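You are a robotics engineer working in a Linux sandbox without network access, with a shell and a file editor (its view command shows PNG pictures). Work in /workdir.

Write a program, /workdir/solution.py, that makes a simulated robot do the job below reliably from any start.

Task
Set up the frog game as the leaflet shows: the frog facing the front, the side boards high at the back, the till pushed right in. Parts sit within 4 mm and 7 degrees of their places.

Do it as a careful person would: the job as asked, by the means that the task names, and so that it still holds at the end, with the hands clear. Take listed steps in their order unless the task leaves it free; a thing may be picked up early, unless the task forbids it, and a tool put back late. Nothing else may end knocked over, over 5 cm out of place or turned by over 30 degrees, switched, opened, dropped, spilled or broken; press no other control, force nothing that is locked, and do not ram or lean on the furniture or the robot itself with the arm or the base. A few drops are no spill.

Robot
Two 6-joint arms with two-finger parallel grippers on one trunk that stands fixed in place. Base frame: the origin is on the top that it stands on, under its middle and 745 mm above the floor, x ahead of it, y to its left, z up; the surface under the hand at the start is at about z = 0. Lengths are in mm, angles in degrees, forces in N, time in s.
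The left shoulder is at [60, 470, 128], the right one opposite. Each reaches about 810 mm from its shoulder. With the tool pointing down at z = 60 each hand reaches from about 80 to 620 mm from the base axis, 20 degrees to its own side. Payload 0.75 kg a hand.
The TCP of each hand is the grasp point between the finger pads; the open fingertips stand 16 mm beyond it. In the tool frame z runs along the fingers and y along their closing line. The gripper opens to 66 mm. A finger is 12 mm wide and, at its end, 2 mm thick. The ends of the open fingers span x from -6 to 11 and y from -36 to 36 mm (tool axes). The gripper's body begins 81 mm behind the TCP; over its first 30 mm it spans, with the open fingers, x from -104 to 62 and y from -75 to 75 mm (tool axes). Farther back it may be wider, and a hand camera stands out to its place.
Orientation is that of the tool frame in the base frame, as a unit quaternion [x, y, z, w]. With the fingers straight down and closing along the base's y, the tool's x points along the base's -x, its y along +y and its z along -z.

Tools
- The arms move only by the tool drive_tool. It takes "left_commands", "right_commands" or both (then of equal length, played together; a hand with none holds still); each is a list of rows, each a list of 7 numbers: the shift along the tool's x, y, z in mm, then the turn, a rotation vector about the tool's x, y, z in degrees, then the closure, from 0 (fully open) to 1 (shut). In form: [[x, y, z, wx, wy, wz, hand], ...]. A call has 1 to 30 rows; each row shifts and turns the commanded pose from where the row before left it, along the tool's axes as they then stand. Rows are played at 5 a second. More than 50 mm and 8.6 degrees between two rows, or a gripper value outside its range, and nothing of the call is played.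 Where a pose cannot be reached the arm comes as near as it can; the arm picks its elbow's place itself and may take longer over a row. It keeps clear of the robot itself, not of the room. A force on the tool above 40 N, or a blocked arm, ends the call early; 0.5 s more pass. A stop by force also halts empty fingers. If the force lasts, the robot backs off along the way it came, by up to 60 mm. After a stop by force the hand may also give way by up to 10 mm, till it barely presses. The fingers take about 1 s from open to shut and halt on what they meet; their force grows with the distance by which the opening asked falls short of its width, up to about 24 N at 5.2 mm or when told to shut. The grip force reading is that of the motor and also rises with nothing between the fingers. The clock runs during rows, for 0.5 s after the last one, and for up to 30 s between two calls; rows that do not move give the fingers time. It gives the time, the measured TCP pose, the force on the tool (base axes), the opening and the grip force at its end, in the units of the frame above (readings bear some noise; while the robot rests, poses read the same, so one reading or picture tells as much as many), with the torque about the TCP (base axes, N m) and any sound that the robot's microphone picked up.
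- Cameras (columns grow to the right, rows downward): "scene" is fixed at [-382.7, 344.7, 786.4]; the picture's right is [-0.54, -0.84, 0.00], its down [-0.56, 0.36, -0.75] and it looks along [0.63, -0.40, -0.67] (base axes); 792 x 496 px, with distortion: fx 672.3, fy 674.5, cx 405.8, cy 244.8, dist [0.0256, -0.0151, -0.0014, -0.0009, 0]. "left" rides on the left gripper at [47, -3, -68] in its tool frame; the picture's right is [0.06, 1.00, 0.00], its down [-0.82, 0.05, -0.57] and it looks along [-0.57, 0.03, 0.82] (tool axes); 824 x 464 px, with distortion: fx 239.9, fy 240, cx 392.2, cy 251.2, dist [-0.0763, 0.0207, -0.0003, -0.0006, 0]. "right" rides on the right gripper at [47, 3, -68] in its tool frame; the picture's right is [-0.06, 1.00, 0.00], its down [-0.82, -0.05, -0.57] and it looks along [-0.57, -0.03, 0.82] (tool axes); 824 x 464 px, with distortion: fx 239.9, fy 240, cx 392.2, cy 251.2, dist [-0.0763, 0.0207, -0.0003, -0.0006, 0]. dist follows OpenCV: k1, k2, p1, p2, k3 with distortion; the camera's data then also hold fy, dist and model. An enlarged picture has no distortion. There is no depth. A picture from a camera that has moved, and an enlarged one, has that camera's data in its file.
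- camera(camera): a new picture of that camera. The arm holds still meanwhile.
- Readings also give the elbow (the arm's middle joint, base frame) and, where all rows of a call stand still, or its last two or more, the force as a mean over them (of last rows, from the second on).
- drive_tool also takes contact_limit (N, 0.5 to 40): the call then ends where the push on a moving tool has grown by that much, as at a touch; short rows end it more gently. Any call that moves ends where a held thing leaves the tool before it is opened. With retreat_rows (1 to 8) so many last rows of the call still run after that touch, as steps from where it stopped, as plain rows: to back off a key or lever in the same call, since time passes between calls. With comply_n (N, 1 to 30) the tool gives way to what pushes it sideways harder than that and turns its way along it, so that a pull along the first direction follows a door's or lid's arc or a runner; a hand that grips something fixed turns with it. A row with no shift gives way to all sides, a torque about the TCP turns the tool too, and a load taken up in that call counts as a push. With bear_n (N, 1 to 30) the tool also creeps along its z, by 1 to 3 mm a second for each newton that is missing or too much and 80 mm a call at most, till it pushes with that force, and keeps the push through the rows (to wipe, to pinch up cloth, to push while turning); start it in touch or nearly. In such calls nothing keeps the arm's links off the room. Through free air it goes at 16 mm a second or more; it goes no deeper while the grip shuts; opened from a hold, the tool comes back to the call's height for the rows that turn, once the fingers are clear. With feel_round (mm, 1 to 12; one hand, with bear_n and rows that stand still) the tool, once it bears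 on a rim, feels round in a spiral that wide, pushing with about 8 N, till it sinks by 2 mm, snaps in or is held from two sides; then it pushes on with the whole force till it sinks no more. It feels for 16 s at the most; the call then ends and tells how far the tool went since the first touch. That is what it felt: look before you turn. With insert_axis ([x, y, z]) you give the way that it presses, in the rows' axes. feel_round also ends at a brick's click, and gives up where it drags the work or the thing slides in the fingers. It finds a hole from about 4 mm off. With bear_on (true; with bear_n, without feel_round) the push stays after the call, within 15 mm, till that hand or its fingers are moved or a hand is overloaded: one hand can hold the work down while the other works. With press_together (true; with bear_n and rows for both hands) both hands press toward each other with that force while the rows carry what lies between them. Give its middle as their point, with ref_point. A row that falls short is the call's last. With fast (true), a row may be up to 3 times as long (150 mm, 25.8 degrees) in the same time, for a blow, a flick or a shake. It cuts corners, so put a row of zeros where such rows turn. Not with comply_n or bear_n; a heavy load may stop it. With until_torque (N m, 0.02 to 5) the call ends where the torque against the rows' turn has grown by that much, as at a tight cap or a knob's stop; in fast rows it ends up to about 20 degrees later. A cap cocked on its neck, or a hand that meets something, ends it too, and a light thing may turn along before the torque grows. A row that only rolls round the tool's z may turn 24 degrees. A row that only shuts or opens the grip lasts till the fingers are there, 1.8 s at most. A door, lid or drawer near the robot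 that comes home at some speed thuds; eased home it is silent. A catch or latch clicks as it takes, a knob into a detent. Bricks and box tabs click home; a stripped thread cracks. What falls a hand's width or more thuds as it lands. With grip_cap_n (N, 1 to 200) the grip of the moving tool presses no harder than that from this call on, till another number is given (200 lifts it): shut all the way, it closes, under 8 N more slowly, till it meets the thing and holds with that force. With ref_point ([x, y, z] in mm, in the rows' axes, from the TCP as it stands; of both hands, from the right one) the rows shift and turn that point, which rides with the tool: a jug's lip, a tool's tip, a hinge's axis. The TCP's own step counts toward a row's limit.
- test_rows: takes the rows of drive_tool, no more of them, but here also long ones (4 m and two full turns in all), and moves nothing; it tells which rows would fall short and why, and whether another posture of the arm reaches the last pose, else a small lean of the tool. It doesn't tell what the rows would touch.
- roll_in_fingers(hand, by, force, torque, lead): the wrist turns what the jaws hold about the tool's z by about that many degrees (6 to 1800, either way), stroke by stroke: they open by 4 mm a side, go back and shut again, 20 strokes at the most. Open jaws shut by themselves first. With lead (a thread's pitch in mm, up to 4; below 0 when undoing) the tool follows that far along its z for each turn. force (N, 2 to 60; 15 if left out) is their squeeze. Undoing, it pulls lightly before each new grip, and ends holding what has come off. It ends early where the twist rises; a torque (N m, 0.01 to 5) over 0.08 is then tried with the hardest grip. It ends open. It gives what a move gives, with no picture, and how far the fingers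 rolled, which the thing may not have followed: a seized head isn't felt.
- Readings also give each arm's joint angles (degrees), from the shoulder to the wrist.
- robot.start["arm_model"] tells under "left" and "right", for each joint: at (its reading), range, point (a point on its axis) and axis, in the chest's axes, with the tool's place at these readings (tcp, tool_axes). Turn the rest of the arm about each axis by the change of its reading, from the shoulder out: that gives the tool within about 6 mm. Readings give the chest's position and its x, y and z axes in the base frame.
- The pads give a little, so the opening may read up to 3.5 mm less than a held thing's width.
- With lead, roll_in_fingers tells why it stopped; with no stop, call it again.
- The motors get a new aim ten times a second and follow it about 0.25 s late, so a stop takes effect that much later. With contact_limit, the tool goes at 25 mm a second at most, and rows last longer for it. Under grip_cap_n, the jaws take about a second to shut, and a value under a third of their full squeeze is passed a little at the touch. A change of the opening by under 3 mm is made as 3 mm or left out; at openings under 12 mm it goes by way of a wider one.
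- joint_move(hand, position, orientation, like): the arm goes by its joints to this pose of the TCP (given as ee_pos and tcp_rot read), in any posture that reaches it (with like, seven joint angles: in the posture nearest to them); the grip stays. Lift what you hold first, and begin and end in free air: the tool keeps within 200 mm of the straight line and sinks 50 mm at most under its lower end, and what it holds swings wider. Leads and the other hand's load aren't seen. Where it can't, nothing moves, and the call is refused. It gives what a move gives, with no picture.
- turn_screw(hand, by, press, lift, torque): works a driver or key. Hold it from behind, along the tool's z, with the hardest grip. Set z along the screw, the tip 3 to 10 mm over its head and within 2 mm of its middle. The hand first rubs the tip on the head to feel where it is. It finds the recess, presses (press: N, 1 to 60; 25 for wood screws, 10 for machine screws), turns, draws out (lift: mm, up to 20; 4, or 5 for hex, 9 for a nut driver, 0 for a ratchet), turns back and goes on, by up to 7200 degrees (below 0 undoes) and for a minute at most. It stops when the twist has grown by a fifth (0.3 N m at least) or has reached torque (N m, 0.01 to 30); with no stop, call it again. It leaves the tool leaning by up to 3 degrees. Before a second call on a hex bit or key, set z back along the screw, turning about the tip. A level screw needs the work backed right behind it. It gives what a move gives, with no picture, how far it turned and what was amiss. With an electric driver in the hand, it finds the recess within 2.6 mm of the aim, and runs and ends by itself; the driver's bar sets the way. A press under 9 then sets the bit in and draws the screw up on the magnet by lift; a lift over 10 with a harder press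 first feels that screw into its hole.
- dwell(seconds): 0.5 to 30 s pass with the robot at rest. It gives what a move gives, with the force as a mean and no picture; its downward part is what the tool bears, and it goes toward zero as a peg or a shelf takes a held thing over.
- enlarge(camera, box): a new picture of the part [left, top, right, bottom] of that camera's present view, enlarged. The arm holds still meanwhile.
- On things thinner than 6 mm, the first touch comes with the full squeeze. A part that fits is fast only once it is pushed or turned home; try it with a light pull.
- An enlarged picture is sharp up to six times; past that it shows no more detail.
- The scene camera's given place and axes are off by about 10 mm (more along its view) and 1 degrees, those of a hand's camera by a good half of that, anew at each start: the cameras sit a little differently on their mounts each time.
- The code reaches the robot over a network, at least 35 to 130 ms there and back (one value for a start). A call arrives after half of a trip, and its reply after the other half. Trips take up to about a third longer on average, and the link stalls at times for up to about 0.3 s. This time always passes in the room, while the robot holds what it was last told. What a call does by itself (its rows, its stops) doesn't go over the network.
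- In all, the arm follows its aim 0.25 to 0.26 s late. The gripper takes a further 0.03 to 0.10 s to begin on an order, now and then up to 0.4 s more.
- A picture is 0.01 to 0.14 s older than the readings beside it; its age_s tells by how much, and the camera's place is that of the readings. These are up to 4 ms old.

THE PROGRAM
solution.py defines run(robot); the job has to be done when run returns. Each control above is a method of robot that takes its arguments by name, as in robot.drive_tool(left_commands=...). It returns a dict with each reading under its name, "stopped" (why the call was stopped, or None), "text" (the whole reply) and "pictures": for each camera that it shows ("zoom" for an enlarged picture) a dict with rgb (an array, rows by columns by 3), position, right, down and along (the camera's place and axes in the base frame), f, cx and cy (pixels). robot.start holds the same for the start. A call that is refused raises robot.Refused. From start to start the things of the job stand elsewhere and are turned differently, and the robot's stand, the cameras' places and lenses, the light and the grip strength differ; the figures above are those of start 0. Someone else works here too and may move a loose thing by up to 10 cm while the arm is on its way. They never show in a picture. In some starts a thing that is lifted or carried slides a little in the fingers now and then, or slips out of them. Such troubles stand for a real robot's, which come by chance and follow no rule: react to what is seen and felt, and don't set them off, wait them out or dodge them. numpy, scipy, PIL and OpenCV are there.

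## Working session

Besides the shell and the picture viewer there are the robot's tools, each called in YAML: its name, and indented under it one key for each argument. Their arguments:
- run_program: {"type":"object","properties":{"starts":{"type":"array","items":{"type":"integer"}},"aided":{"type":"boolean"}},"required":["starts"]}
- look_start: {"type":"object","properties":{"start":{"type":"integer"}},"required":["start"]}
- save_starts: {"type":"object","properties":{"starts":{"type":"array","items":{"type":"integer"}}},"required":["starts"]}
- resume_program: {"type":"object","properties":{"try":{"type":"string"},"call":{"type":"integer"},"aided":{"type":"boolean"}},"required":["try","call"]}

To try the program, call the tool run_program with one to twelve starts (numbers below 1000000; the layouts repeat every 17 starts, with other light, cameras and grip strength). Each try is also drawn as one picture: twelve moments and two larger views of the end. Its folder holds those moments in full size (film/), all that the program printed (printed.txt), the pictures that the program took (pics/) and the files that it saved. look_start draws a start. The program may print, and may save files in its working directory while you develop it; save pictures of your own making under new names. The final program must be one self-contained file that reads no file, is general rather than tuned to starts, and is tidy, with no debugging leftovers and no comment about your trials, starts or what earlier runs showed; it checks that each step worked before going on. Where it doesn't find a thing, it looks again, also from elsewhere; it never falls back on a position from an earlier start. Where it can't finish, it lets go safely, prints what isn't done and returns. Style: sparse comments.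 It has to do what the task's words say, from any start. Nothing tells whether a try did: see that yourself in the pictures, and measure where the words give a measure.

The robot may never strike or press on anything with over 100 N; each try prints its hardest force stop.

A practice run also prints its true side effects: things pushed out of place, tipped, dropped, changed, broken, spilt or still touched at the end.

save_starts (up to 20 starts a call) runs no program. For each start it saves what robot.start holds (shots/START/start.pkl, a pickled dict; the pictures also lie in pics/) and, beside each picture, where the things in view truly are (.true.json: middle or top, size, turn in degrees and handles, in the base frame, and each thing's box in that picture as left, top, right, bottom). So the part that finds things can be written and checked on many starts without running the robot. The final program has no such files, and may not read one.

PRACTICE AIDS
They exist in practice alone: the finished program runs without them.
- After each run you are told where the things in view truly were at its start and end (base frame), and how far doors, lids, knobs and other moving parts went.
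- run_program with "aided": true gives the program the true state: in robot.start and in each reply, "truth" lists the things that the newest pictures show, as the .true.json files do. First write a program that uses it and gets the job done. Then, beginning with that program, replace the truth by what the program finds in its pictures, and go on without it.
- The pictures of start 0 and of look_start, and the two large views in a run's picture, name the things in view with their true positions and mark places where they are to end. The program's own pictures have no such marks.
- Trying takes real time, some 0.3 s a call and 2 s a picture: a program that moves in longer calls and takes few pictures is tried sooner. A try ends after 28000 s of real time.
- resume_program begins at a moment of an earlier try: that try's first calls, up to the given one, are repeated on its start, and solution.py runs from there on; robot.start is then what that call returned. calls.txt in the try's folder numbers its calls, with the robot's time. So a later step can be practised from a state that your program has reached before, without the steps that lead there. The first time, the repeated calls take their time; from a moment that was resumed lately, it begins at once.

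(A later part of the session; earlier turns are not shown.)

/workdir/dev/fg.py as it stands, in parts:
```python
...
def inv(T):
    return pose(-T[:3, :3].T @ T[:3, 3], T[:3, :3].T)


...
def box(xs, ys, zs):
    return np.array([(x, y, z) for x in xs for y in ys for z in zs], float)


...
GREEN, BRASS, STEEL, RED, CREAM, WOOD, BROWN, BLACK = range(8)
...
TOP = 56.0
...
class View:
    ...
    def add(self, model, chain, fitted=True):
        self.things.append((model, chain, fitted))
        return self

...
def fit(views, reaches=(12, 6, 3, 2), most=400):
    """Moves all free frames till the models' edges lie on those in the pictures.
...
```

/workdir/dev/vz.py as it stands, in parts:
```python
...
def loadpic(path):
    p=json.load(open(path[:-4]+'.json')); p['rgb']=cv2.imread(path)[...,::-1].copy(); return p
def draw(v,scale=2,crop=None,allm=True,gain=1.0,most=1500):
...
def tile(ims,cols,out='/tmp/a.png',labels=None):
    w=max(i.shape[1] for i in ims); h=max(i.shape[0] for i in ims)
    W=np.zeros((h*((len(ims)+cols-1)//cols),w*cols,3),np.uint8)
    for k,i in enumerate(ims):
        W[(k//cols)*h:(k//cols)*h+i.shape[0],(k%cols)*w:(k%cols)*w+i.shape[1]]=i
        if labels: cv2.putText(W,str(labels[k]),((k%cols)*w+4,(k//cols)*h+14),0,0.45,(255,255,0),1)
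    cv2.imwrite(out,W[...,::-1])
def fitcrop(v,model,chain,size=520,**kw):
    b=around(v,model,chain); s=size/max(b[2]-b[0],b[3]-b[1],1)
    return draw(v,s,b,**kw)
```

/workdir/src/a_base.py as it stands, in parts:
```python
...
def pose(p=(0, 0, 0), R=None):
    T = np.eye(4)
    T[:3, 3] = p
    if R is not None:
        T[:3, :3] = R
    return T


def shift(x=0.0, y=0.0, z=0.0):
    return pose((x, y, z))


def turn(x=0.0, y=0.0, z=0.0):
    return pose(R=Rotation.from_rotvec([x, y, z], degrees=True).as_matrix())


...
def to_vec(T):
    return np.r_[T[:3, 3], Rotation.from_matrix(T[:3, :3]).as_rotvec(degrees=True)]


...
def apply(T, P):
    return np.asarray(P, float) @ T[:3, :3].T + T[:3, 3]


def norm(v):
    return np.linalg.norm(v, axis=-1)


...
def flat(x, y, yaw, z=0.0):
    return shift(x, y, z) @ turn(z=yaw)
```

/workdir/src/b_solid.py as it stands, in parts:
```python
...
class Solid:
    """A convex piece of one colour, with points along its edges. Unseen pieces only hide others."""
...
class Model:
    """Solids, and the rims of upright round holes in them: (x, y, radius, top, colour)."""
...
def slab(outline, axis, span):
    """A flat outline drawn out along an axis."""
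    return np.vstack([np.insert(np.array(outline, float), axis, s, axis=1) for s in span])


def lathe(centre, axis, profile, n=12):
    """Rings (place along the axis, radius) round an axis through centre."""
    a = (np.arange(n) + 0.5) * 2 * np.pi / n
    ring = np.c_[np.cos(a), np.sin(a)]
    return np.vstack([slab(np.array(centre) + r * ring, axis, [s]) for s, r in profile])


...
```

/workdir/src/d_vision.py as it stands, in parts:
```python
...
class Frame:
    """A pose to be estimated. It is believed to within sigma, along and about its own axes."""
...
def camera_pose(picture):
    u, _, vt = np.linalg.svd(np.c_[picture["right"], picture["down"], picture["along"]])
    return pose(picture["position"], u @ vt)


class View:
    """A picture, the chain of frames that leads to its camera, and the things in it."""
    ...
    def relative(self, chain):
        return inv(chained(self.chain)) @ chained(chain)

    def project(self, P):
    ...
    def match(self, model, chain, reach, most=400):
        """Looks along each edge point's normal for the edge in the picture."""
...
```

View /tmp/a.png

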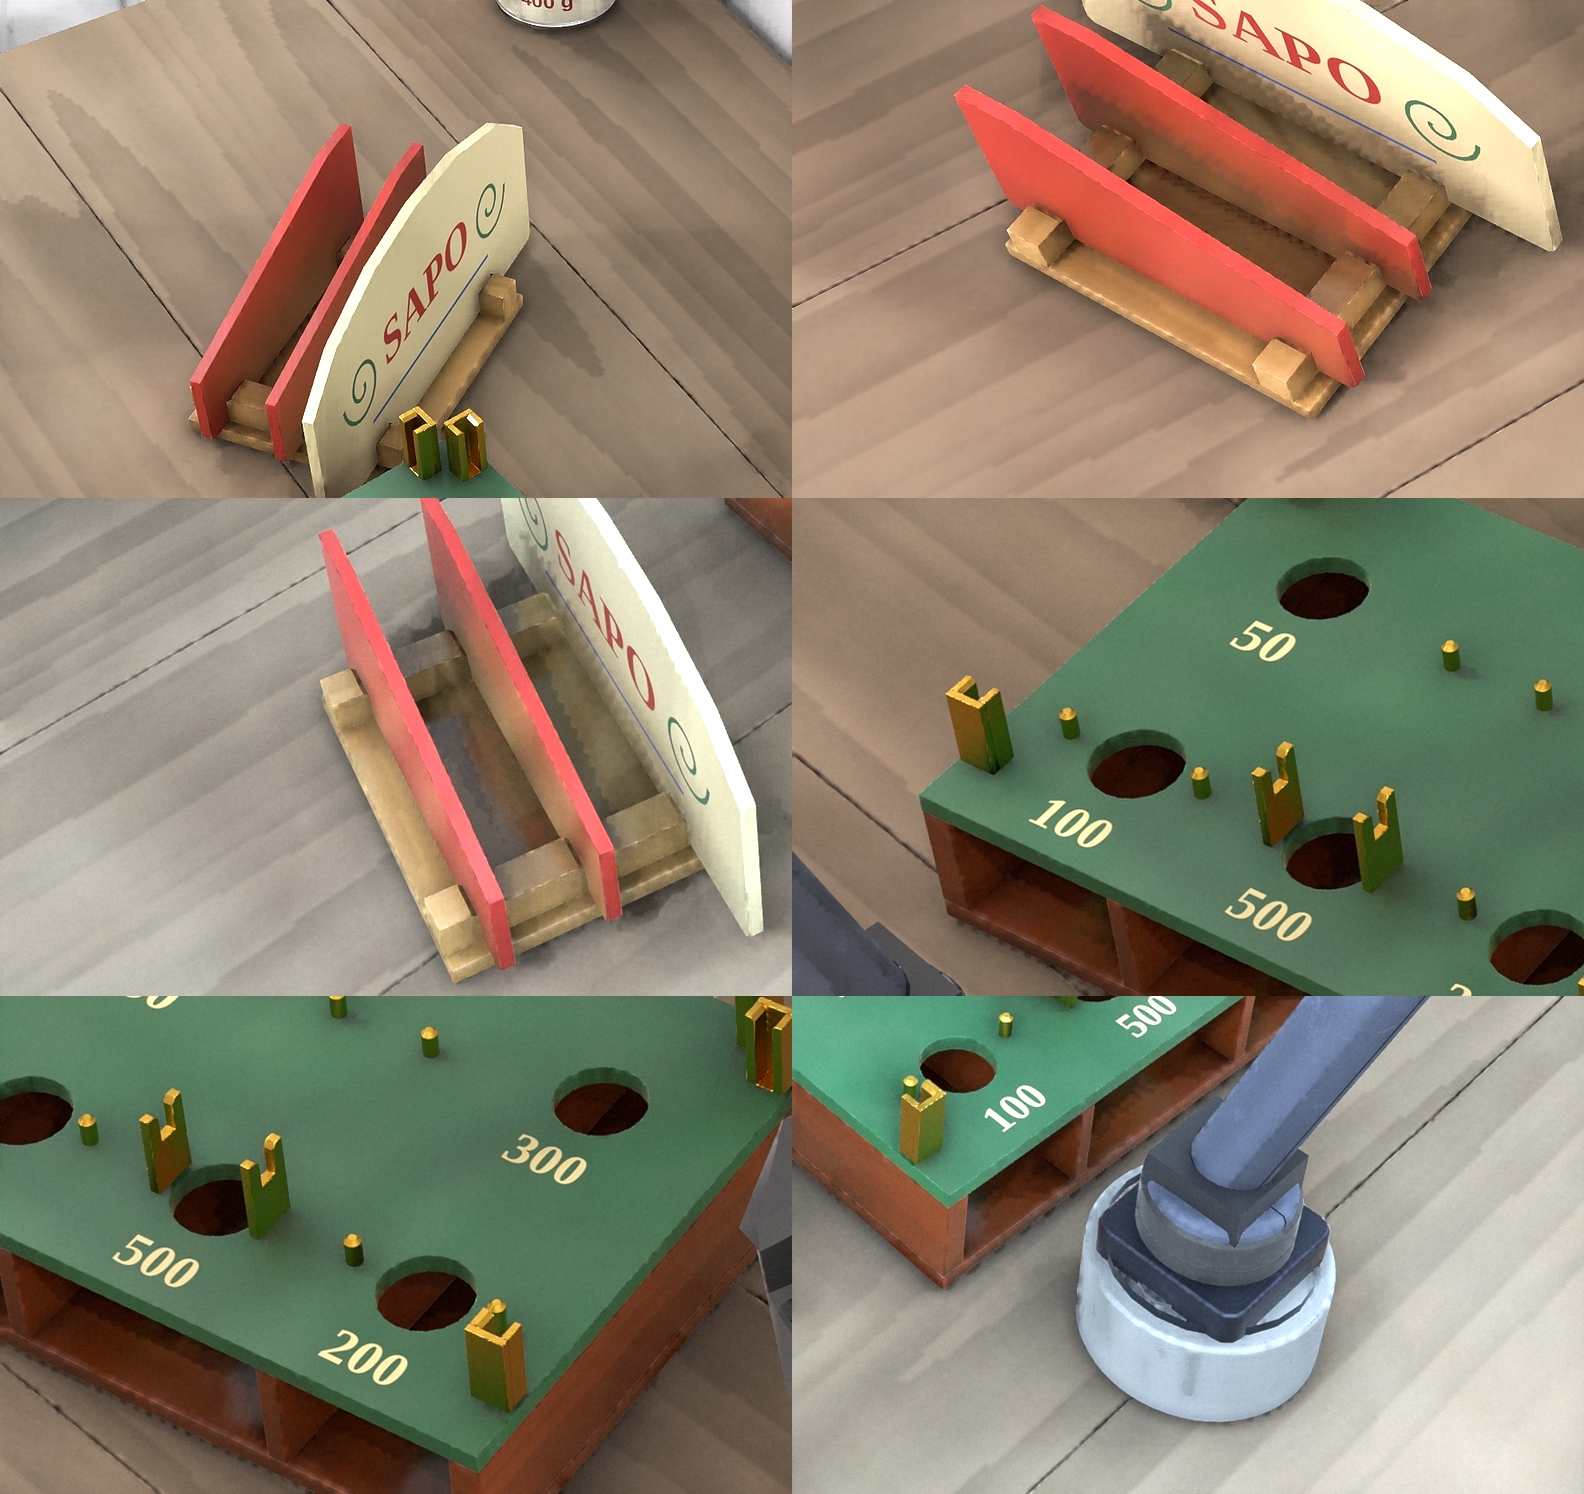

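```bash
cd /workdir; cat > dev/geo.py <<'E'
from vz import *
from scipy.spatial import cKDTree
def zooms(s): return sorted(glob.glob(f'/workdir/runs/005_start{s}/pics/*zoom.png'))
def truth(s): return eval(open(f'/workdir/runs/005_start{s}/printed.txt').readline())
def scene_gain(s):
    return None
def optimise(build,par,free,views,chains,reach=4,iters=4,sig=3.0,most=900):
    """views' things[0] is the model being shaped."""
    par=dict(par)
    for it in range(iters):
        M=build(**par)
        for v in views: v.things[0]=(M,)+v.things[0][1:]
        for v in views: fit([v],(reach,reach*0.7))
        Ms=[]
        for k in free:
            m=build(**{**par,k:par[k]+0.1}); Ms.append((m,cKDTree(np.c_[m.edges[:,:3],np.abs(m.edges[:,3:6]),(m.edges[:,6:9]+m.edges[:,9:12])])))
        t0=cKDTree(M.edges[:,:3])
        H=np.eye(len(free))/sig**2; g=np.zeros(len(free)); ms=[]
        for v in views:
            chain=v.things[0][1]
            P,n,tg,w=v.match(M,chain,reach,most)
            if len(P)<10: continue
            T=v.relative(chain); Q=apply(T,P); uv=v.project(Q); miss=((tg-uv)*n).sum(1)
            grad=np.stack([((v.project(Q+d)-uv)*n).sum(1) for d in np.eye(3)*0.01],1)*100@T[:3,:3]
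            E=M.edges[t0.query(P)[1]]; key=np.c_[E[:,:3],np.abs(E[:,3:6]),E[:,6:9]+E[:,9:12]]
            Jp=[]
            for m,tr in Ms:
                e=m.edges[tr.query(key)[1]]; d=e[:,:3]-P; d-=(d*e[:,3:6]).sum(1)[:,None]*e[:,3:6]
                d[norm(d)>0.4]=0
                Jp.append((d*grad).sum(1)/0.1)
            Jp=np.array(Jp).T; Jx=np.c_[grad,np.radians(np.cross(P,grad))]
            w=w/(1+(miss/(0.4*reach))**2)**2
            f=chain[-1]; sg=f.sigma if f.sigma is not None else np.full(6,100.)
            A=Jx.T@(Jx*w[:,None])+np.diag(sg**-2.); B=Jp.T@(Jx*w[:,None]); gx=Jx.T@(w*miss)+(to_vec(inv(f.T)@f.prior)/sg**2 if f.sigma is not None else 0)
            H+=Jp.T@(Jp*w[:,None])-B@np.linalg.solve(A,B.T); g+=Jp.T@(w*miss)-B@np.linalg.solve(A,gx); ms.append(np.mean((np.abs(miss)<1.2)&(w>0.1)))
        st=np.linalg.solve(H,g); sd=np.sqrt(np.diag(np.linalg.inv(H)))
        for k,s in zip(free,st): par[k]+=float(np.clip(s*1.3,-2,2))
    print(' '.join(f'{k}={par[k]:.2f}({s:.2f})' for k,s in zip(free,sd)),'met',np.round(ms,2))
    M=build(**par)
    for v in views: v.things[0]=(M,)+v.things[0][1:]; fit([v],(reach,2))
    return par
def channel(at,flip,z0,z1,gap,wall,depth,back):
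    s=[]
    for sg in (-1,1):
        s.append(slab([(sg*gap,z0),(sg*(gap+wall),z0),(sg*(gap+wall),z1),(sg*(gap+1.5),z1),(sg*gap,z1-3)],0,(0,-depth)))
    s.append(box((0,back),(-gap-wall,gap+wall),(z0,z1)))
    return [Solid(apply(flat(*at,flip),p),BRASS) for p in s]
def cab(TH=8,HR=16,HX=85,HY=45,HF=-60,PX=20,PY=35,P1=56,P2=114,PF=-60,PR=3,PH=9,PT=11,BX=119.5,BY=100,SX=130,S0=-85,S1=90,gap=4,wall=4,depth=8,back=3,HB=40,HS=40,HFr=30,FX=19,FT=4,FW=8,FG=4,FB=22,FH=34,TOP=56,WI=54,WO=60,WS=132,FL=6,detail=True):
    S=[Solid(box((-140,140),(-110,110),(TOP-TH,TOP)),GREEN)]
    if detail:
        for x,y in [(-PX,PY),(PX,PY),(-P1,PF),(P1,PF),(-P2,PF),(P2,PF)]:
            S.append(Solid(lathe((x,y),2,[(TOP,PR),(TOP+PH,PR),(TOP+PT,1.5)],12),BRASS))
        for sg in (-1,1):
            S+=channel((sg*BX,BY),90-sg*90,TOP,TOP+HB,gap,wall,depth,back)
            S+=channel((sg*SX,S1),90,TOP,TOP+HS,gap,wall,depth,back)
            S+=channel((sg*SX,S0),-90,TOP,TOP+HFr,gap,wall,depth,back)
            S.append(Solid(box((sg*FX,sg*(FX+FT)),(PF-FW,PF+FW),(TOP,TOP+FB)),BRASS))
            for t in (-1,1):
                S.append(Solid(slab([(PF+t*FG,TOP+FB),(PF+t*FW,TOP+FB),(PF+t*FW,TOP+FH),(PF+t*(FG+1.5),TOP+FH),(PF+t*FG,TOP+FH-3)],0,(sg*FX,sg*(FX+FT))),BRASS))
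            S.append(Solid(box((sg*WI,sg*WO),(-110,100),(FL,TOP-TH)),BROWN,creases=True))
            S.append(Solid(box((sg*WS,sg*140),(-110,110),(0,TOP-TH)),BROWN,creases=True))
        S.append(Solid(box((-140,140),(-110,110),(0,FL)),BROWN,creases=True))
    return Model(S,[(x,y,HR,TOP,GREEN) for x,y in [(-HX,HY),(HX,HY),(-HX,HF),(0,HF),(HX,HF)]])
def defaults(f):
    import inspect
    return {k:p.default for k,p in inspect.signature(f).parameters.items()}
def scene_cam(s):
    T=truth(s)[0]; C=flat(*T['centre'][:2],T['yaw']); p=loadpic(zooms(s)[0]); M=cab(detail=False); best=None
    for dx in (-20,0,20):
        for dy in (-20,0,20):
            cam=Frame(camera_pose(p),(12,1)); cam.T=shift(dx,dy,0)@cam.T
            r=fit([View(p,[cam]).add(M,[Frame(C)])],(50,30,20,12,6,3,2))[M]
            if best is None or r[0]>best[0]: best=(r[0],cam.T)
    return best[1],C,best[0]
E
cat > /tmp/t.py <<'E'
import sys; sys.path.insert(0,'/workdir/dev')
from geo import *
cams={}
for s in (1,4,6,8,10,15):
    cams[s]=scene_cam(s); print(s,cams[s][2])
M0=cab(detail=False)
V=[]
for s in cams:
    T,C,_=cams[s]
    Z=[z for z in zooms(s)]
    n=len([t for t in truth(s) if not any(k in t['name'] for k in ('leaflet','tin','rest'))])
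    for z in [Z[0]]+Z[n:n+4]:
        V.append(View(loadpic(z),[Frame(T)]).add(M0,[Frame(C,(3,0.3))]))
d=pickle.load(open('/workdir/runs/004_start6/data.pkl','rb'))['shots']
def hand(p,C,E):
    T=camera_pose(p); T=shift(*E[:3])@pose(T[:3,3])@turn(*E[3:])@pose(R=T[:3,:3])
    cam=Frame(T,(6,2)); v=View(p,[cam]).add(M0,[Frame(C)]); fit([v],(20,12,6,3,2)); return cam.T
H=[]
import os
for n,zs in [('060',(61,62,63,64)),('066',(67,68,69,70)),('072',(74,75,76,77)),('079',(80,81,82,83)),('086',(87,88,89,90))]:
    p=loadpic(f'/workdir/runs/003_start15/pics/{n}_right.png'); C=flat(221,-15,-78); T=hand(p,C,[-5,4,-12,-1,-3.5,1.5])
    H.append(View(p,[Frame(T)]).add(M0,[Frame(C,(2,0.5))]))
    for z in zs: H.append(View(loadpic(f'/workdir/runs/003_start15/pics/{z:03d}_zoom.png'),[Frame(T)]).add(M0,[Frame(C,(0.5,0.2))]))
for i in (8,11,14):
    C=flat(225,16,-82); T=hand(d[i][2],C,[-10,-3,0,3,1,0])
    H.append(View(d[i][2],[Frame(T)]).add(M0,[Frame(C,(2,0.5))]))
    for k in (1,2): H.append(View(d[i+k][2],[Frame(T)]).add(M0,[Frame(C,(0.5,0.2))]))
par=defaults(cab); par['detail']=False
par=optimise(cab,par,['TH','HR','HX','HY','HF'],[v for v in H if v.dist.any()]+V[::5],None,3,5)
pickle.dump((cams,par,V,H),open('/tmp/cab.pkl','wb'))
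par['detail']=True; M=cab(**par)
for v in V+H: fit([v],(4,2)); v.things[0]=(M,)+v.things[0][1:]
tile([draw(v,1,gain=1.2,most=2500) for v in (V[26],V[9],V[14],H[-8],H[-1],V[17])],2)
E
python3 /tmp/t.py
```

```text
1 0.8452380952380952
4 0.8094218415417559
6 0.7849686847599165
8 0.8627002288329519
10 0.8188405797101449
15 0.8409090909090909
TH=7.85(0.10) HR=16.72(0.03) HX=85.16(0.03) HY=45.05(0.05) HF=-60.11(0.04) met [0.75 0.72 0.79 0.72 0.69 0.75 0.74 0.8  0.89 0.91 0.93 0.9  0.89 0.89]
```

View /tmp/a.png

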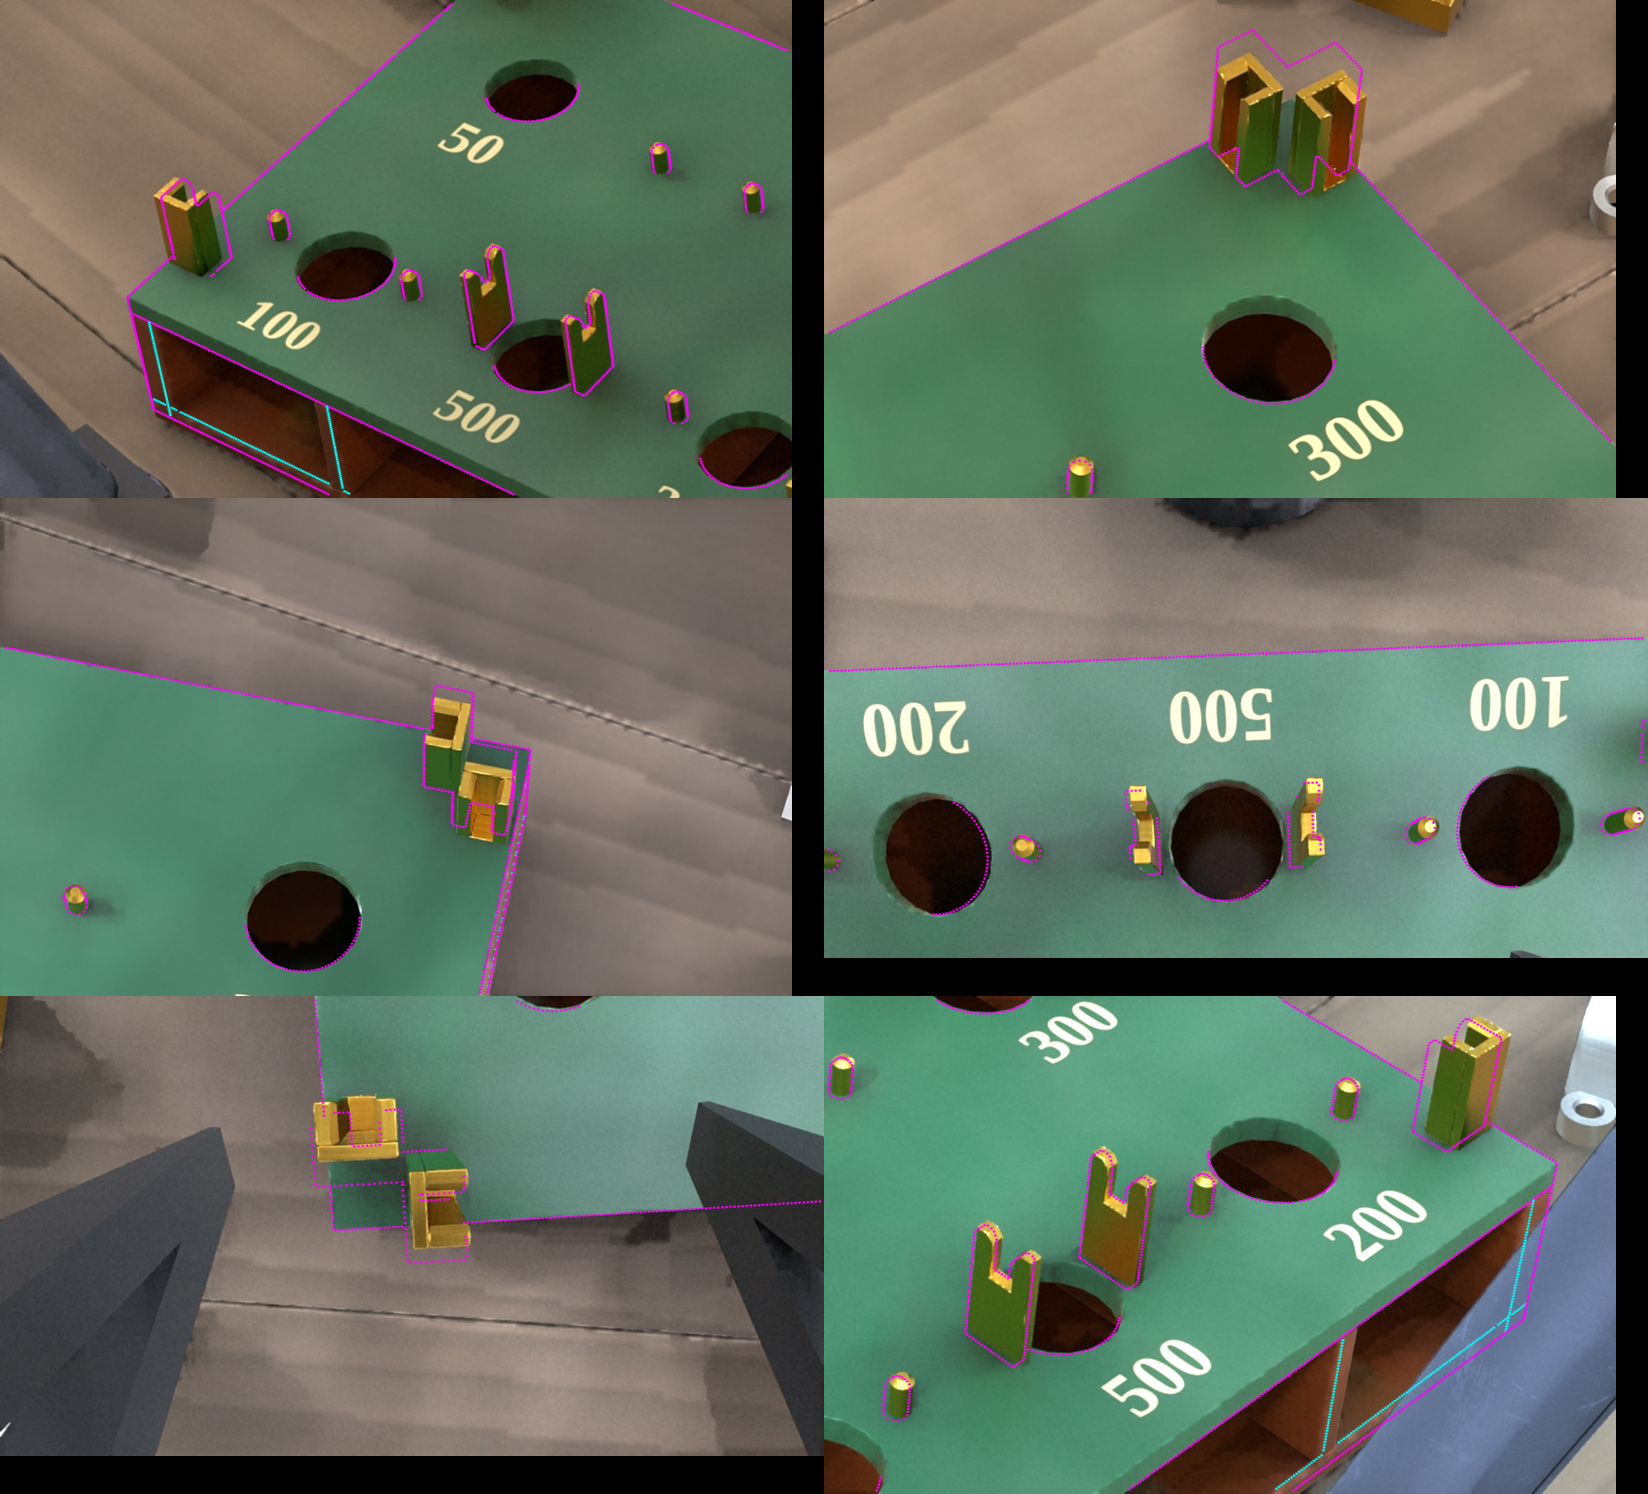

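```bash
cd /workdir; sed -i 's/S0=-85,S1=90/S0=-89,S1=86/; s/HB=40,HS=40,HFr=30/HB=34,HS=34,HFr=34/; s/TOP=56,WI/TOP=62,WI/; s/HR=16,/HR=16.8,/; s/depth=8,back=3/depth=8.5,back=3/' dev/geo.py
python3 - <<'E'
s=open('/tmp/t.py').read()
s=s.replace("Frame(C,(0.5,0.2))","Frame(C,(2,0.5))").replace("-12,-1,-3.5","-6,-1,-3.5").replace("[-10,-3,0,3","[-10,-3,6,3")
s=s[:s.index("par=defaults")]+'''
par=defaults(cab)
free='TH HR HX HY HF PX PY P1 P2 PF PR PH PT BX BY SX S0 S1 gap wall depth back HB HS HFr FX FT FW FG FB FH WI WO WS FL TOP'.split()
for v in V+H: fit([v],(6,4,2))
par=optimise(cab,par,free,V+H,None,6,4)
par=optimise(cab,par,free,V+H,None,3,4)
pickle.dump((cams,par,V,H),open('/tmp/cab.pkl','wb'))
tile([draw(v,1,gain=1.2,most=2500) for v in (V[26],V[9],H[-8],H[-1])],2)
'''
open('/tmp/t.py','w').write(s)
E
time python3 /tmp/t.py
```

```text
1 0.8909090909090909
4 0.908315565031983
6 0.9409282700421941
8 0.9002267573696145
10 0.9014084507042254
15 0.8946188340807175
TH=7.88(0.04) HR=16.85(0.01) HX=85.13(0.02) HY=45.14(0.03) HF=-60.07(0.02) PX=20.04(0.03) PY=35.12(0.04) P1=56.10(0.02) P2=114.22(0.03) PF=-60.05(0.02) PR=2.96(0.01) PH=9.54(0.05) PT=11.23(0.05) BX=119.33(0.13) BY=100.31(0.03) SX=131.26(0.02) S0=-87.23(0.13) S1=87.42(0.13) gap=3.38(0.03) wall=3.93(0.03) depth=8.14(0.13) back=2.53(0.13) HB=32.04(0.04) HS=32.01(0.05) HFr=32.14(0.05) FX=19.21(0.02) FT=3.64(0.03) FW=8.86(0.01) FG=3.55(0.02) FB=21.11(0.07) FH=34.06(0.05) WI=51.59(0.07) WO=58.79(0.08) WS=128.82(0.08) FL=5.68(0.07) TOP=59.40(0.08) met [0.93 0.89 0.95 0.97 0.98 0.91 0.88 0.87 0.94 0.97 0.93 0.96 0.94 0.95 0.86 0.82 0.85 0.84 0.94 0.97 0.9  0.86 0.78 0.94 0.94 0.89 0.9  0.8  0.96 0.87 0.75 0.85 0.91 0.75 0.72 0.72 0.95 0.96 0.86 0.67 0.7  0.93 0.9
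 0.56 0.5  0.77 0.98 0.99 0.8  0.9  0.8  0.98 0.98 0.85 0.54 0.74 0.94 0.76 0.75 0.9  0.83 0.86 0.88 0.72]
TH=7.88(0.04) HR=16.85(0.01) HX=85.14(0.02) HY=45.11(0.03) HF=-60.08(0.02) PX=20.04(0.03) PY=35.11(0.04) P1=56.10(0.03) P2=114.21(0.03) PF=-60.05(0.02) PR=2.97(0.01) PH=9.60(0.06) PT=11.22(0.06) BX=119.38(0.14) BY=100.33(0.03) SX=131.26(0.02) S0=-87.27(0.14) S1=87.46(0.14) gap=3.43(0.03) wall=3.88(0.04) depth=8.21(0.14) back=2.51(0.14) HB=32.02(0.05) HS=31.98(0.05) HFr=32.13(0.05) FX=19.23(0.02) FT=3.61(0.03) FW=8.87(0.01) FG=3.56(0.02) FB=21.14(0.08) FH=34.09(0.06) WI=51.71(0.07) WO=58.55(0.07) WS=128.89(0.09) FL=5.83(0.08) TOP=59.61(0.09) met [0.95 0.84 0.87 0.97 0.98 0.93 0.86 0.82 0.95 0.97 0.92 0.94 0.95 0.96 0.79 0.86 0.83 0.83 0.95 0.97 0.91 0.88 0.83 0.95 0.95 0.89 0.91 0.84 0.97 0.87 0.74 0.86 0.97 0.75 0.7  0.73 0.93 0.96 0.85 0.74 0.71 0.93 0.83
 0.57 0.5  0.77 0.98 0.99 0.82 0.89 0.8  0.98 0.98 0.89 0.54 0.75 0.95 0.79 0.74 0.87 0.8  0.89 0.9  0.68]
real	0m40.090s
user	1m2.247s
sys	0m0.666s
```

View /tmp/a.png

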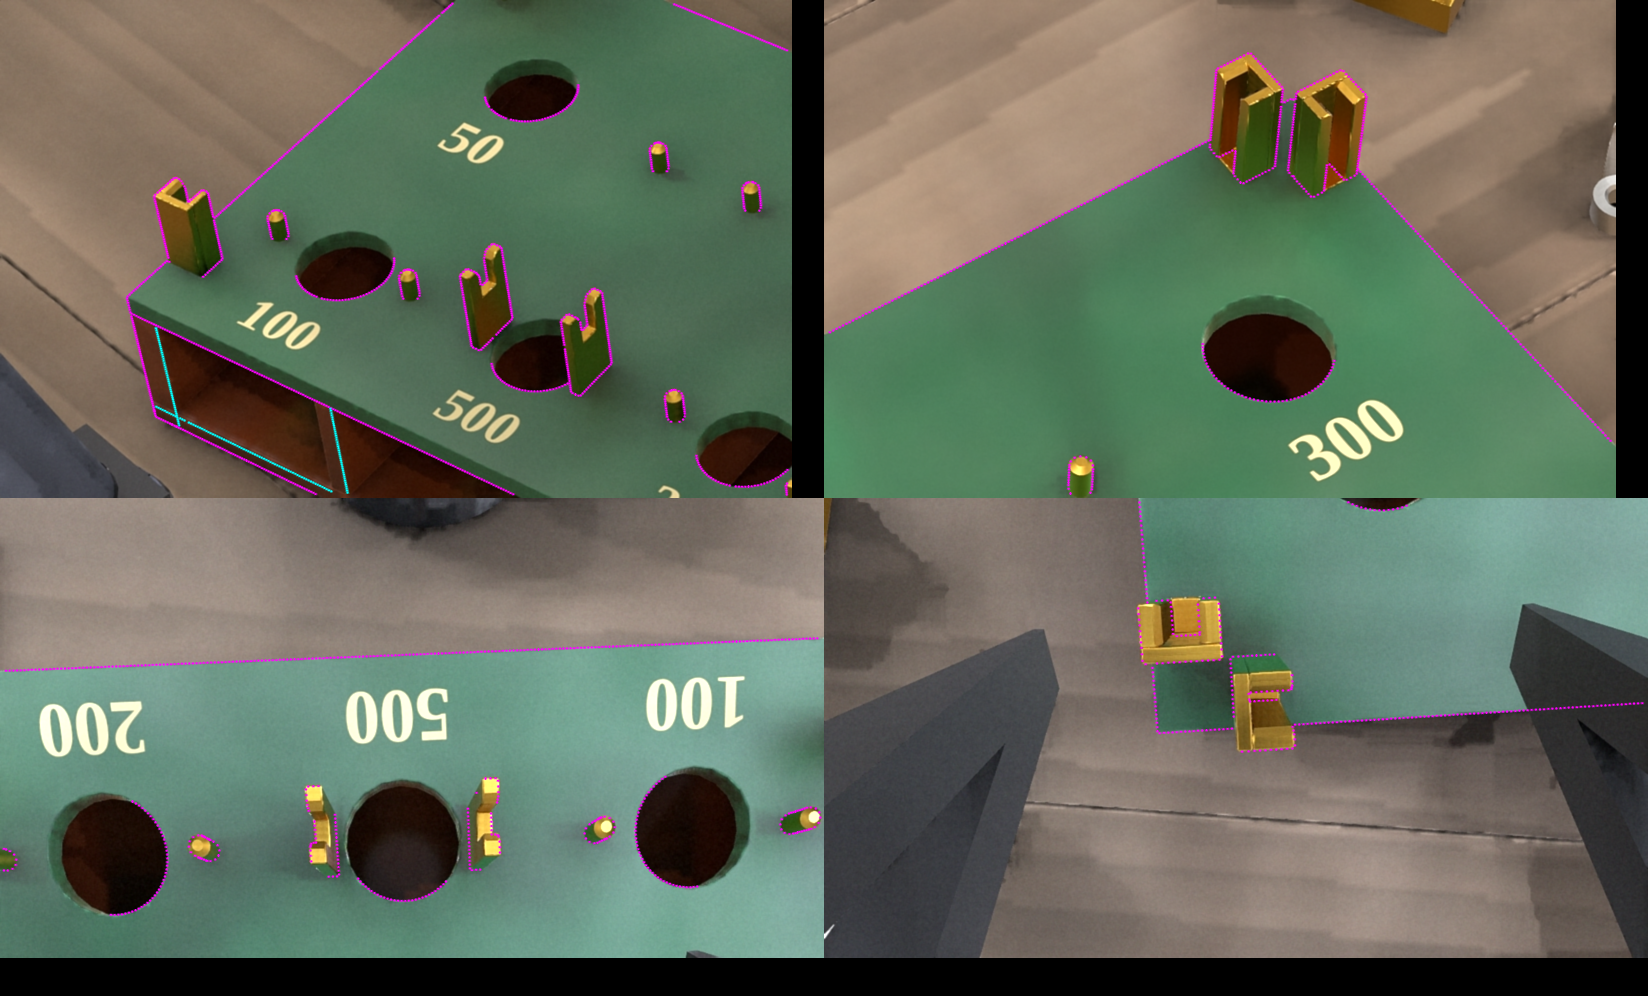

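```bash
cd /workdir
cat >> dev/geo.py <<'E'
def rod(a,b,r): return np.vstack([egg(a,(r,r,r)),egg(b,(r,r,r))])
def frog(W=27,D=27,D0=27,H=12,HX=20,HY=0,HR=3.6,by=7,bz=26,ba=16,bb=20,bc=14,bl=0,hx=18,hy=16,hz=19,ha=7,hb=11,hc=7,uy=-15,uz=46,ua=17,ub=16,uc=4,ul=-20,ly=-17,lz=32,la=17,lb=16,lc=3,ll=10,ex=9,ey=-12,ez=52,er=5,my=-15,mz=38,ma=13,mb=12,mc=7):
    S=[Solid(box((-W,W),(-D0,D),(0,H)),BRASS,creases=True),Solid(egg((0,by,bz),(ba,bb,bc),bl*3),BRASS),Solid(egg((0,uy,uz),(ua,ub,uc),ul),BRASS),Solid(egg((0,ly,lz),(la,lb,lc),ll),BRASS),Solid(egg((0,my,mz),(ma,mb,mc)),BROWN)]
    for s in (-1,1):
        S+=[Solid(egg((s*hx,hy,hz),(ha,hb,hc)),BRASS),Solid(egg((s*ex,ey,ez),(er,er,er)),BRASS),Solid(rod((s*12,-10,26),(s*15,-18,13),3),BRASS,seen=False)]
    return Model(S,[(s*HX,HY,HR,H,BRASS) for s in (-1,1)])
def wheel(L=29,r=3,W=16,R=19,t=1.5,Z=14.5):
    S=[Solid(lathe((0,Z),0,[(-L,r),(L,r)]),STEEL)]
    for a in (45,135): S.append(Solid(apply(shift(z=Z)@turn(x=a),box((-W,W),(-R,R),(-t,t))),BRASS))
    return Model(S)
def bridge(X=29,RO=8,RI=4.2,RH=8,A=23,t=3,ZC=15.5,W=9,B=23):
    S=[]
    a=np.linspace(0,np.pi,11)
    ring=lambda ra,rb: np.vstack([[ra,0],np.c_[ra*np.cos(a),ZC+rb*np.sin(a)],[-ra,0]])
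    o,i=ring(A,B),ring(A-t,B-t)
    for k in range(len(o)-1): S.append(Solid(slab([o[k],o[k+1],i[k+1],i[k]],1,(-W,W)),STEEL))
    for s in (-1,1): S.append(Solid(lathe((s*X,0),2,[(0,RO),(RH,RO)],20),STEEL,creases=True))
    return Model(S,[(s*X,0,RI,RH,STEEL) for s in (-1,1)])
def till(W=48,L=84,H=36,t=4,FW=58,FT=8,FH=42,F0=0,KR=8,K0=18,K1=28,KS=4.5,KZ=21):
    S=[Solid(box((-FW,FW),(-FT,0),(F0,FH)),RED),Solid(box((-W,W),(0,L),(0,t)),WOOD),Solid(lathe((0,KZ),1,[(-K0,KR),(-K1,KR)],16),BRASS),Solid(lathe((0,KZ),1,[(-FT,KS),(-K0,KS)]),BRASS)]
    for xs,ys in (((-W,t-W),(0,L)),((W-t,W),(0,L)),((-W,W),(0,t)),((-W,W),(L-t,L))): S.append(Solid(box(xs,ys,(0,H)),WOOD))
    return Model(S)
def backb(W=118,T=3,h0=75,h1=92,h2=104,h3=112,h4=115,x1=97,x2=68,x3=35):
    half=[(W,0),(W,h0),(x1,h1),(x2,h2),(x3,h3),(0,h4)]
    return Model([Solid(slab(half+[(-x,z) for x,z in half],1,(-T,T)),CREAM)])
def sideb(W=86,T=3,h0=36,h1=75,x1=56,h2=75):
    return Model([Solid(slab([(-W,0),(W,0),(W,h2),(x1,h1),(-W,h0)],1,(-T,T)),RED)])
def part_views(name,M,off,starts=(1,4,6,8,10,15),lim=0.45):
    cams=pickle.load(open('/tmp/cab.pkl','rb'))[0]; V=[]
    for s in starts:
        ts=[t for t in truth(s) if not any(k in t['name'] for k in ('leaflet','tin','rest'))]
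        for t,z in zip(ts,zooms(s)):
            if name not in t['name']: continue
            T=flat(*t['centre'][:2],t['yaw'],t['foot_top_z'][0])@off; p=loadpic(z); best=None
            for dx in (-3,0,3):
                for dy in (-3,0,3):
                    f=Frame(T,(4,4,1.5,0.3,0.3,1)); f.T=shift(dx,dy,0)@T; v=View(p,[Frame(cams[s][0])]).add(M,[f]); r=fit([v],(14,8,5,3))[M][0]
                    if best is None or r>best[0]: best=(r,v)
            print(s,round(best[0],2),end='; ')
            if best[0]>lim: V.append(best[1])
    return V
E
cat > /tmp/t.py <<'E'
import sys; sys.path.insert(0,'/workdir/dev')
from geo import *
ims=[]; R={}
for name,f,off,lim in [('frog ',None,0,0),('brass frog',frog,shift(y=3.5),0.25),('wheel',wheel,turn(z=90),0.3),('bridge',bridge,np.eye(4),0.3),('till',till,shift(y=-28),0.25),('back',backb,np.eye(4),0.3),('side',sideb,np.eye(4),0.3)]:
    if f is None: continue
    par=defaults(f); V=part_views(name,f(),off,lim=lim); print()
    free=[k for k in par if k not in ('Z',)]
    par=optimise(f,par,free,V,None,8,5); par=optimise(f,par,free,V,None,4,5)
    R[name]=par
    ims+=[fitcrop(v,v.things[0][0],v.things[0][1],400,gain=1.2) for v in (V*2)[:4]]
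pickle.dump(R,open('/tmp/parts.pkl','wb'))
tile(ims,4)
E
time python3 /tmp/t.py
```

```text
1 0.5; 4 0.56; 6 0.72; 8 0.56; 10 0.12; 15 0.11; 
W=26.95(0.04) D=28.77(0.91) D0=26.83(0.91) H=12.01(0.04) HX=20.15(0.17) HY=0.87(0.92) HR=3.72(0.13) by=-1.03(1.16) bz=23.44(0.76) ba=18.31(0.41) bb=27.33(0.90) bc=19.23(0.81) bl=-1.00(0.54) hx=16.58(0.11) hy=17.88(1.16) hz=19.01(0.29) ha=6.24(0.31) hb=10.04(0.87) hc=7.34(0.47) uy=-13.29(0.92) uz=46.54(0.15) ua=16.37(0.18) ub=16.56(0.29) uc=5.69(0.14) ul=-30.00(0.62) ly=-20.23(1.30) lz=36.17(0.65) la=13.97(0.71) lb=11.97(1.10) lc=3.07(0.73) ll=10.11(2.54) ex=8.88(0.13) ey=-10.03(0.91) ez=52.29(0.16) er=4.18(0.09) my=-15.14(0.95) mz=39.45(0.28) ma=13.57(0.27) mb=10.69(0.39) mc=5.20(0.80) met [0.73 0.83 0.9  0.82]
W=26.94(0.04) D=28.52(0.91) D0=27.02(0.91) H=12.15(0.04) HX=20.16(0.18) HY=0.65(0.92) HR=3.78(0.14) by=-1.89(1.23) bz=23.26(0.82) ba=17.98(0.43) bb=28.09(1.03) bc=19.66(0.90) bl=-0.86(0.56) hx=16.57(0.11) hy=16.99(1.19) hz=18.90(0.30) ha=6.26(0.30) hb=10.79(0.92) hc=7.71(0.49) uy=-13.64(0.92) uz=46.81(0.15) ua=16.35(0.18) ub=16.60(0.31) uc=5.96(0.13) ul=-31.86(0.66) ly=-19.92(1.28) lz=35.88(0.63) la=14.08(0.74) lb=12.41(1.03) lc=2.27(3.00) ll=5.78(2.37) ex=8.85(0.13) ey=-10.30(0.92) ez=52.24(0.18) er=4.26(0.12) my=-15.42(0.95) mz=39.53(0.28) ma=13.62(0.27) mb=10.70(0.37) mc=5.22(0.77) met [0.79 0.84 0.95 0.86]
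1 0.62; 4 0.9; 6 0.74; 8 0.87; 10 0.53; 15 0.69; 
L=28.10(0.12) r=2.86(0.05) W=16.92(0.02) R=18.90(0.02) t=1.35(0.03) met [0.81 0.89 0.94 0.94 0.68 0.91]
L=28.17(0.13) r=2.96(0.06) W=16.92(0.02) R=18.89(0.02) t=1.34(0.03) met [0.83 0.92 0.92 0.94 0.67 0.91]
1 0.62; 1 0.57; 4 0.69; 4 0.59; 6 0.75; 6 0.75; 8 0.83; 8 0.58; 10 0.11; 10 0.64; 15 0.62; 15 0.67; 
X=29.08(0.05) RO=7.87(0.03) RI=4.50(0.06) RH=7.97(0.08) A=22.48(0.07) t=3.24(0.10) ZC=15.19(0.31) W=8.76(0.03) B=23.12(0.36) met [0.8  0.81 0.75 0.9  0.84 0.85 0.9  0.71 0.76 0.81 0.82]
X=29.08(0.05) RO=7.89(0.03) RI=4.50(0.06) RH=7.93(0.09) A=22.45(0.08) t=3.23(0.10) ZC=15.39(0.33) W=8.81(0.03) B=22.83(0.38) met [0.77 0.77 0.76 0.88 0.84 0.85 0.86 0.67 0.76 0.82 0.81]
1 0.62; 4 0.56; 6 0.78; 8 0.43; 10 0.03; 15 0.35; 
W=47.64(0.07) L=84.00(0.12) H=37.08(0.18) t=4.00(3.00) FW=57.40(0.13) FT=7.40(0.13) FH=42.65(0.23) F0=2.09(0.22) KR=8.69(0.05) K0=17.55(0.11) K1=26.88(0.11) KS=4.82(0.15) KZ=21.97(0.22) met [0.52 0.74 0.74 0.58 0.39]
W=47.82(0.08) L=83.84(0.13) H=36.66(0.20) t=4.00(3.00) FW=57.39(0.16) FT=7.88(0.17) FH=42.17(0.25) F0=2.38(0.28) KR=8.72(0.05) K0=17.50(0.13) K1=27.05(0.12) KS=4.41(0.17) KZ=21.62(0.24) met [0.64 0.73 0.78 0.56 0.36]
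1 0.95; 4 0.88; 6 0.89; 8 0.9; 10 0.86; 15 0.83; 
W=117.93(0.17) T=3.06(0.10) h0=74.68(0.33) h1=96.34(0.57) h2=104.02(0.92) h3=110.52(0.46) h4=114.43(0.42) x1=90.17(0.76) x2=65.74(2.79) x3=44.56(1.44) met [0.95 0.91 0.93 0.92 0.9  0.92]
W=117.99(0.17) T=2.99(0.10) h0=74.86(0.34) h1=96.66(0.57) h2=104.28(0.93) h3=110.72(0.47) h4=114.74(0.44) x1=90.12(0.75) x2=65.73(2.86) x3=44.96(1.35) met [0.94 0.89 0.93 0.89 0.89 0.92]
1 1.0; 1 0.99; 4 0.69; 4 0.67; 6 0.62; 6 0.5; 8 0.8; 8 0.73; 10 0.63; 10 0.52; 15 0.51; 15 0.31; 
W=85.66(0.12) T=3.02(0.04) h0=41.45(0.26) h1=74.53(0.34) x1=59.99(1.09) h2=74.81(0.25) met [1.   0.98 0.89 0.88 0.85 0.62 0.93 0.88 0.82 0.63 0.62 0.31]
W=85.81(0.13) T=2.98(0.04) h0=41.67(0.29) h1=74.65(0.36) x1=60.13(1.08) h2=74.78(0.28) met [1.   0.98 0.87 0.88 0.85 0.61 0.91 0.87 0.8  0.62 0.6  0.31]
real	0m50.735s
user	0m55.268s
sys	0m1.197s
```

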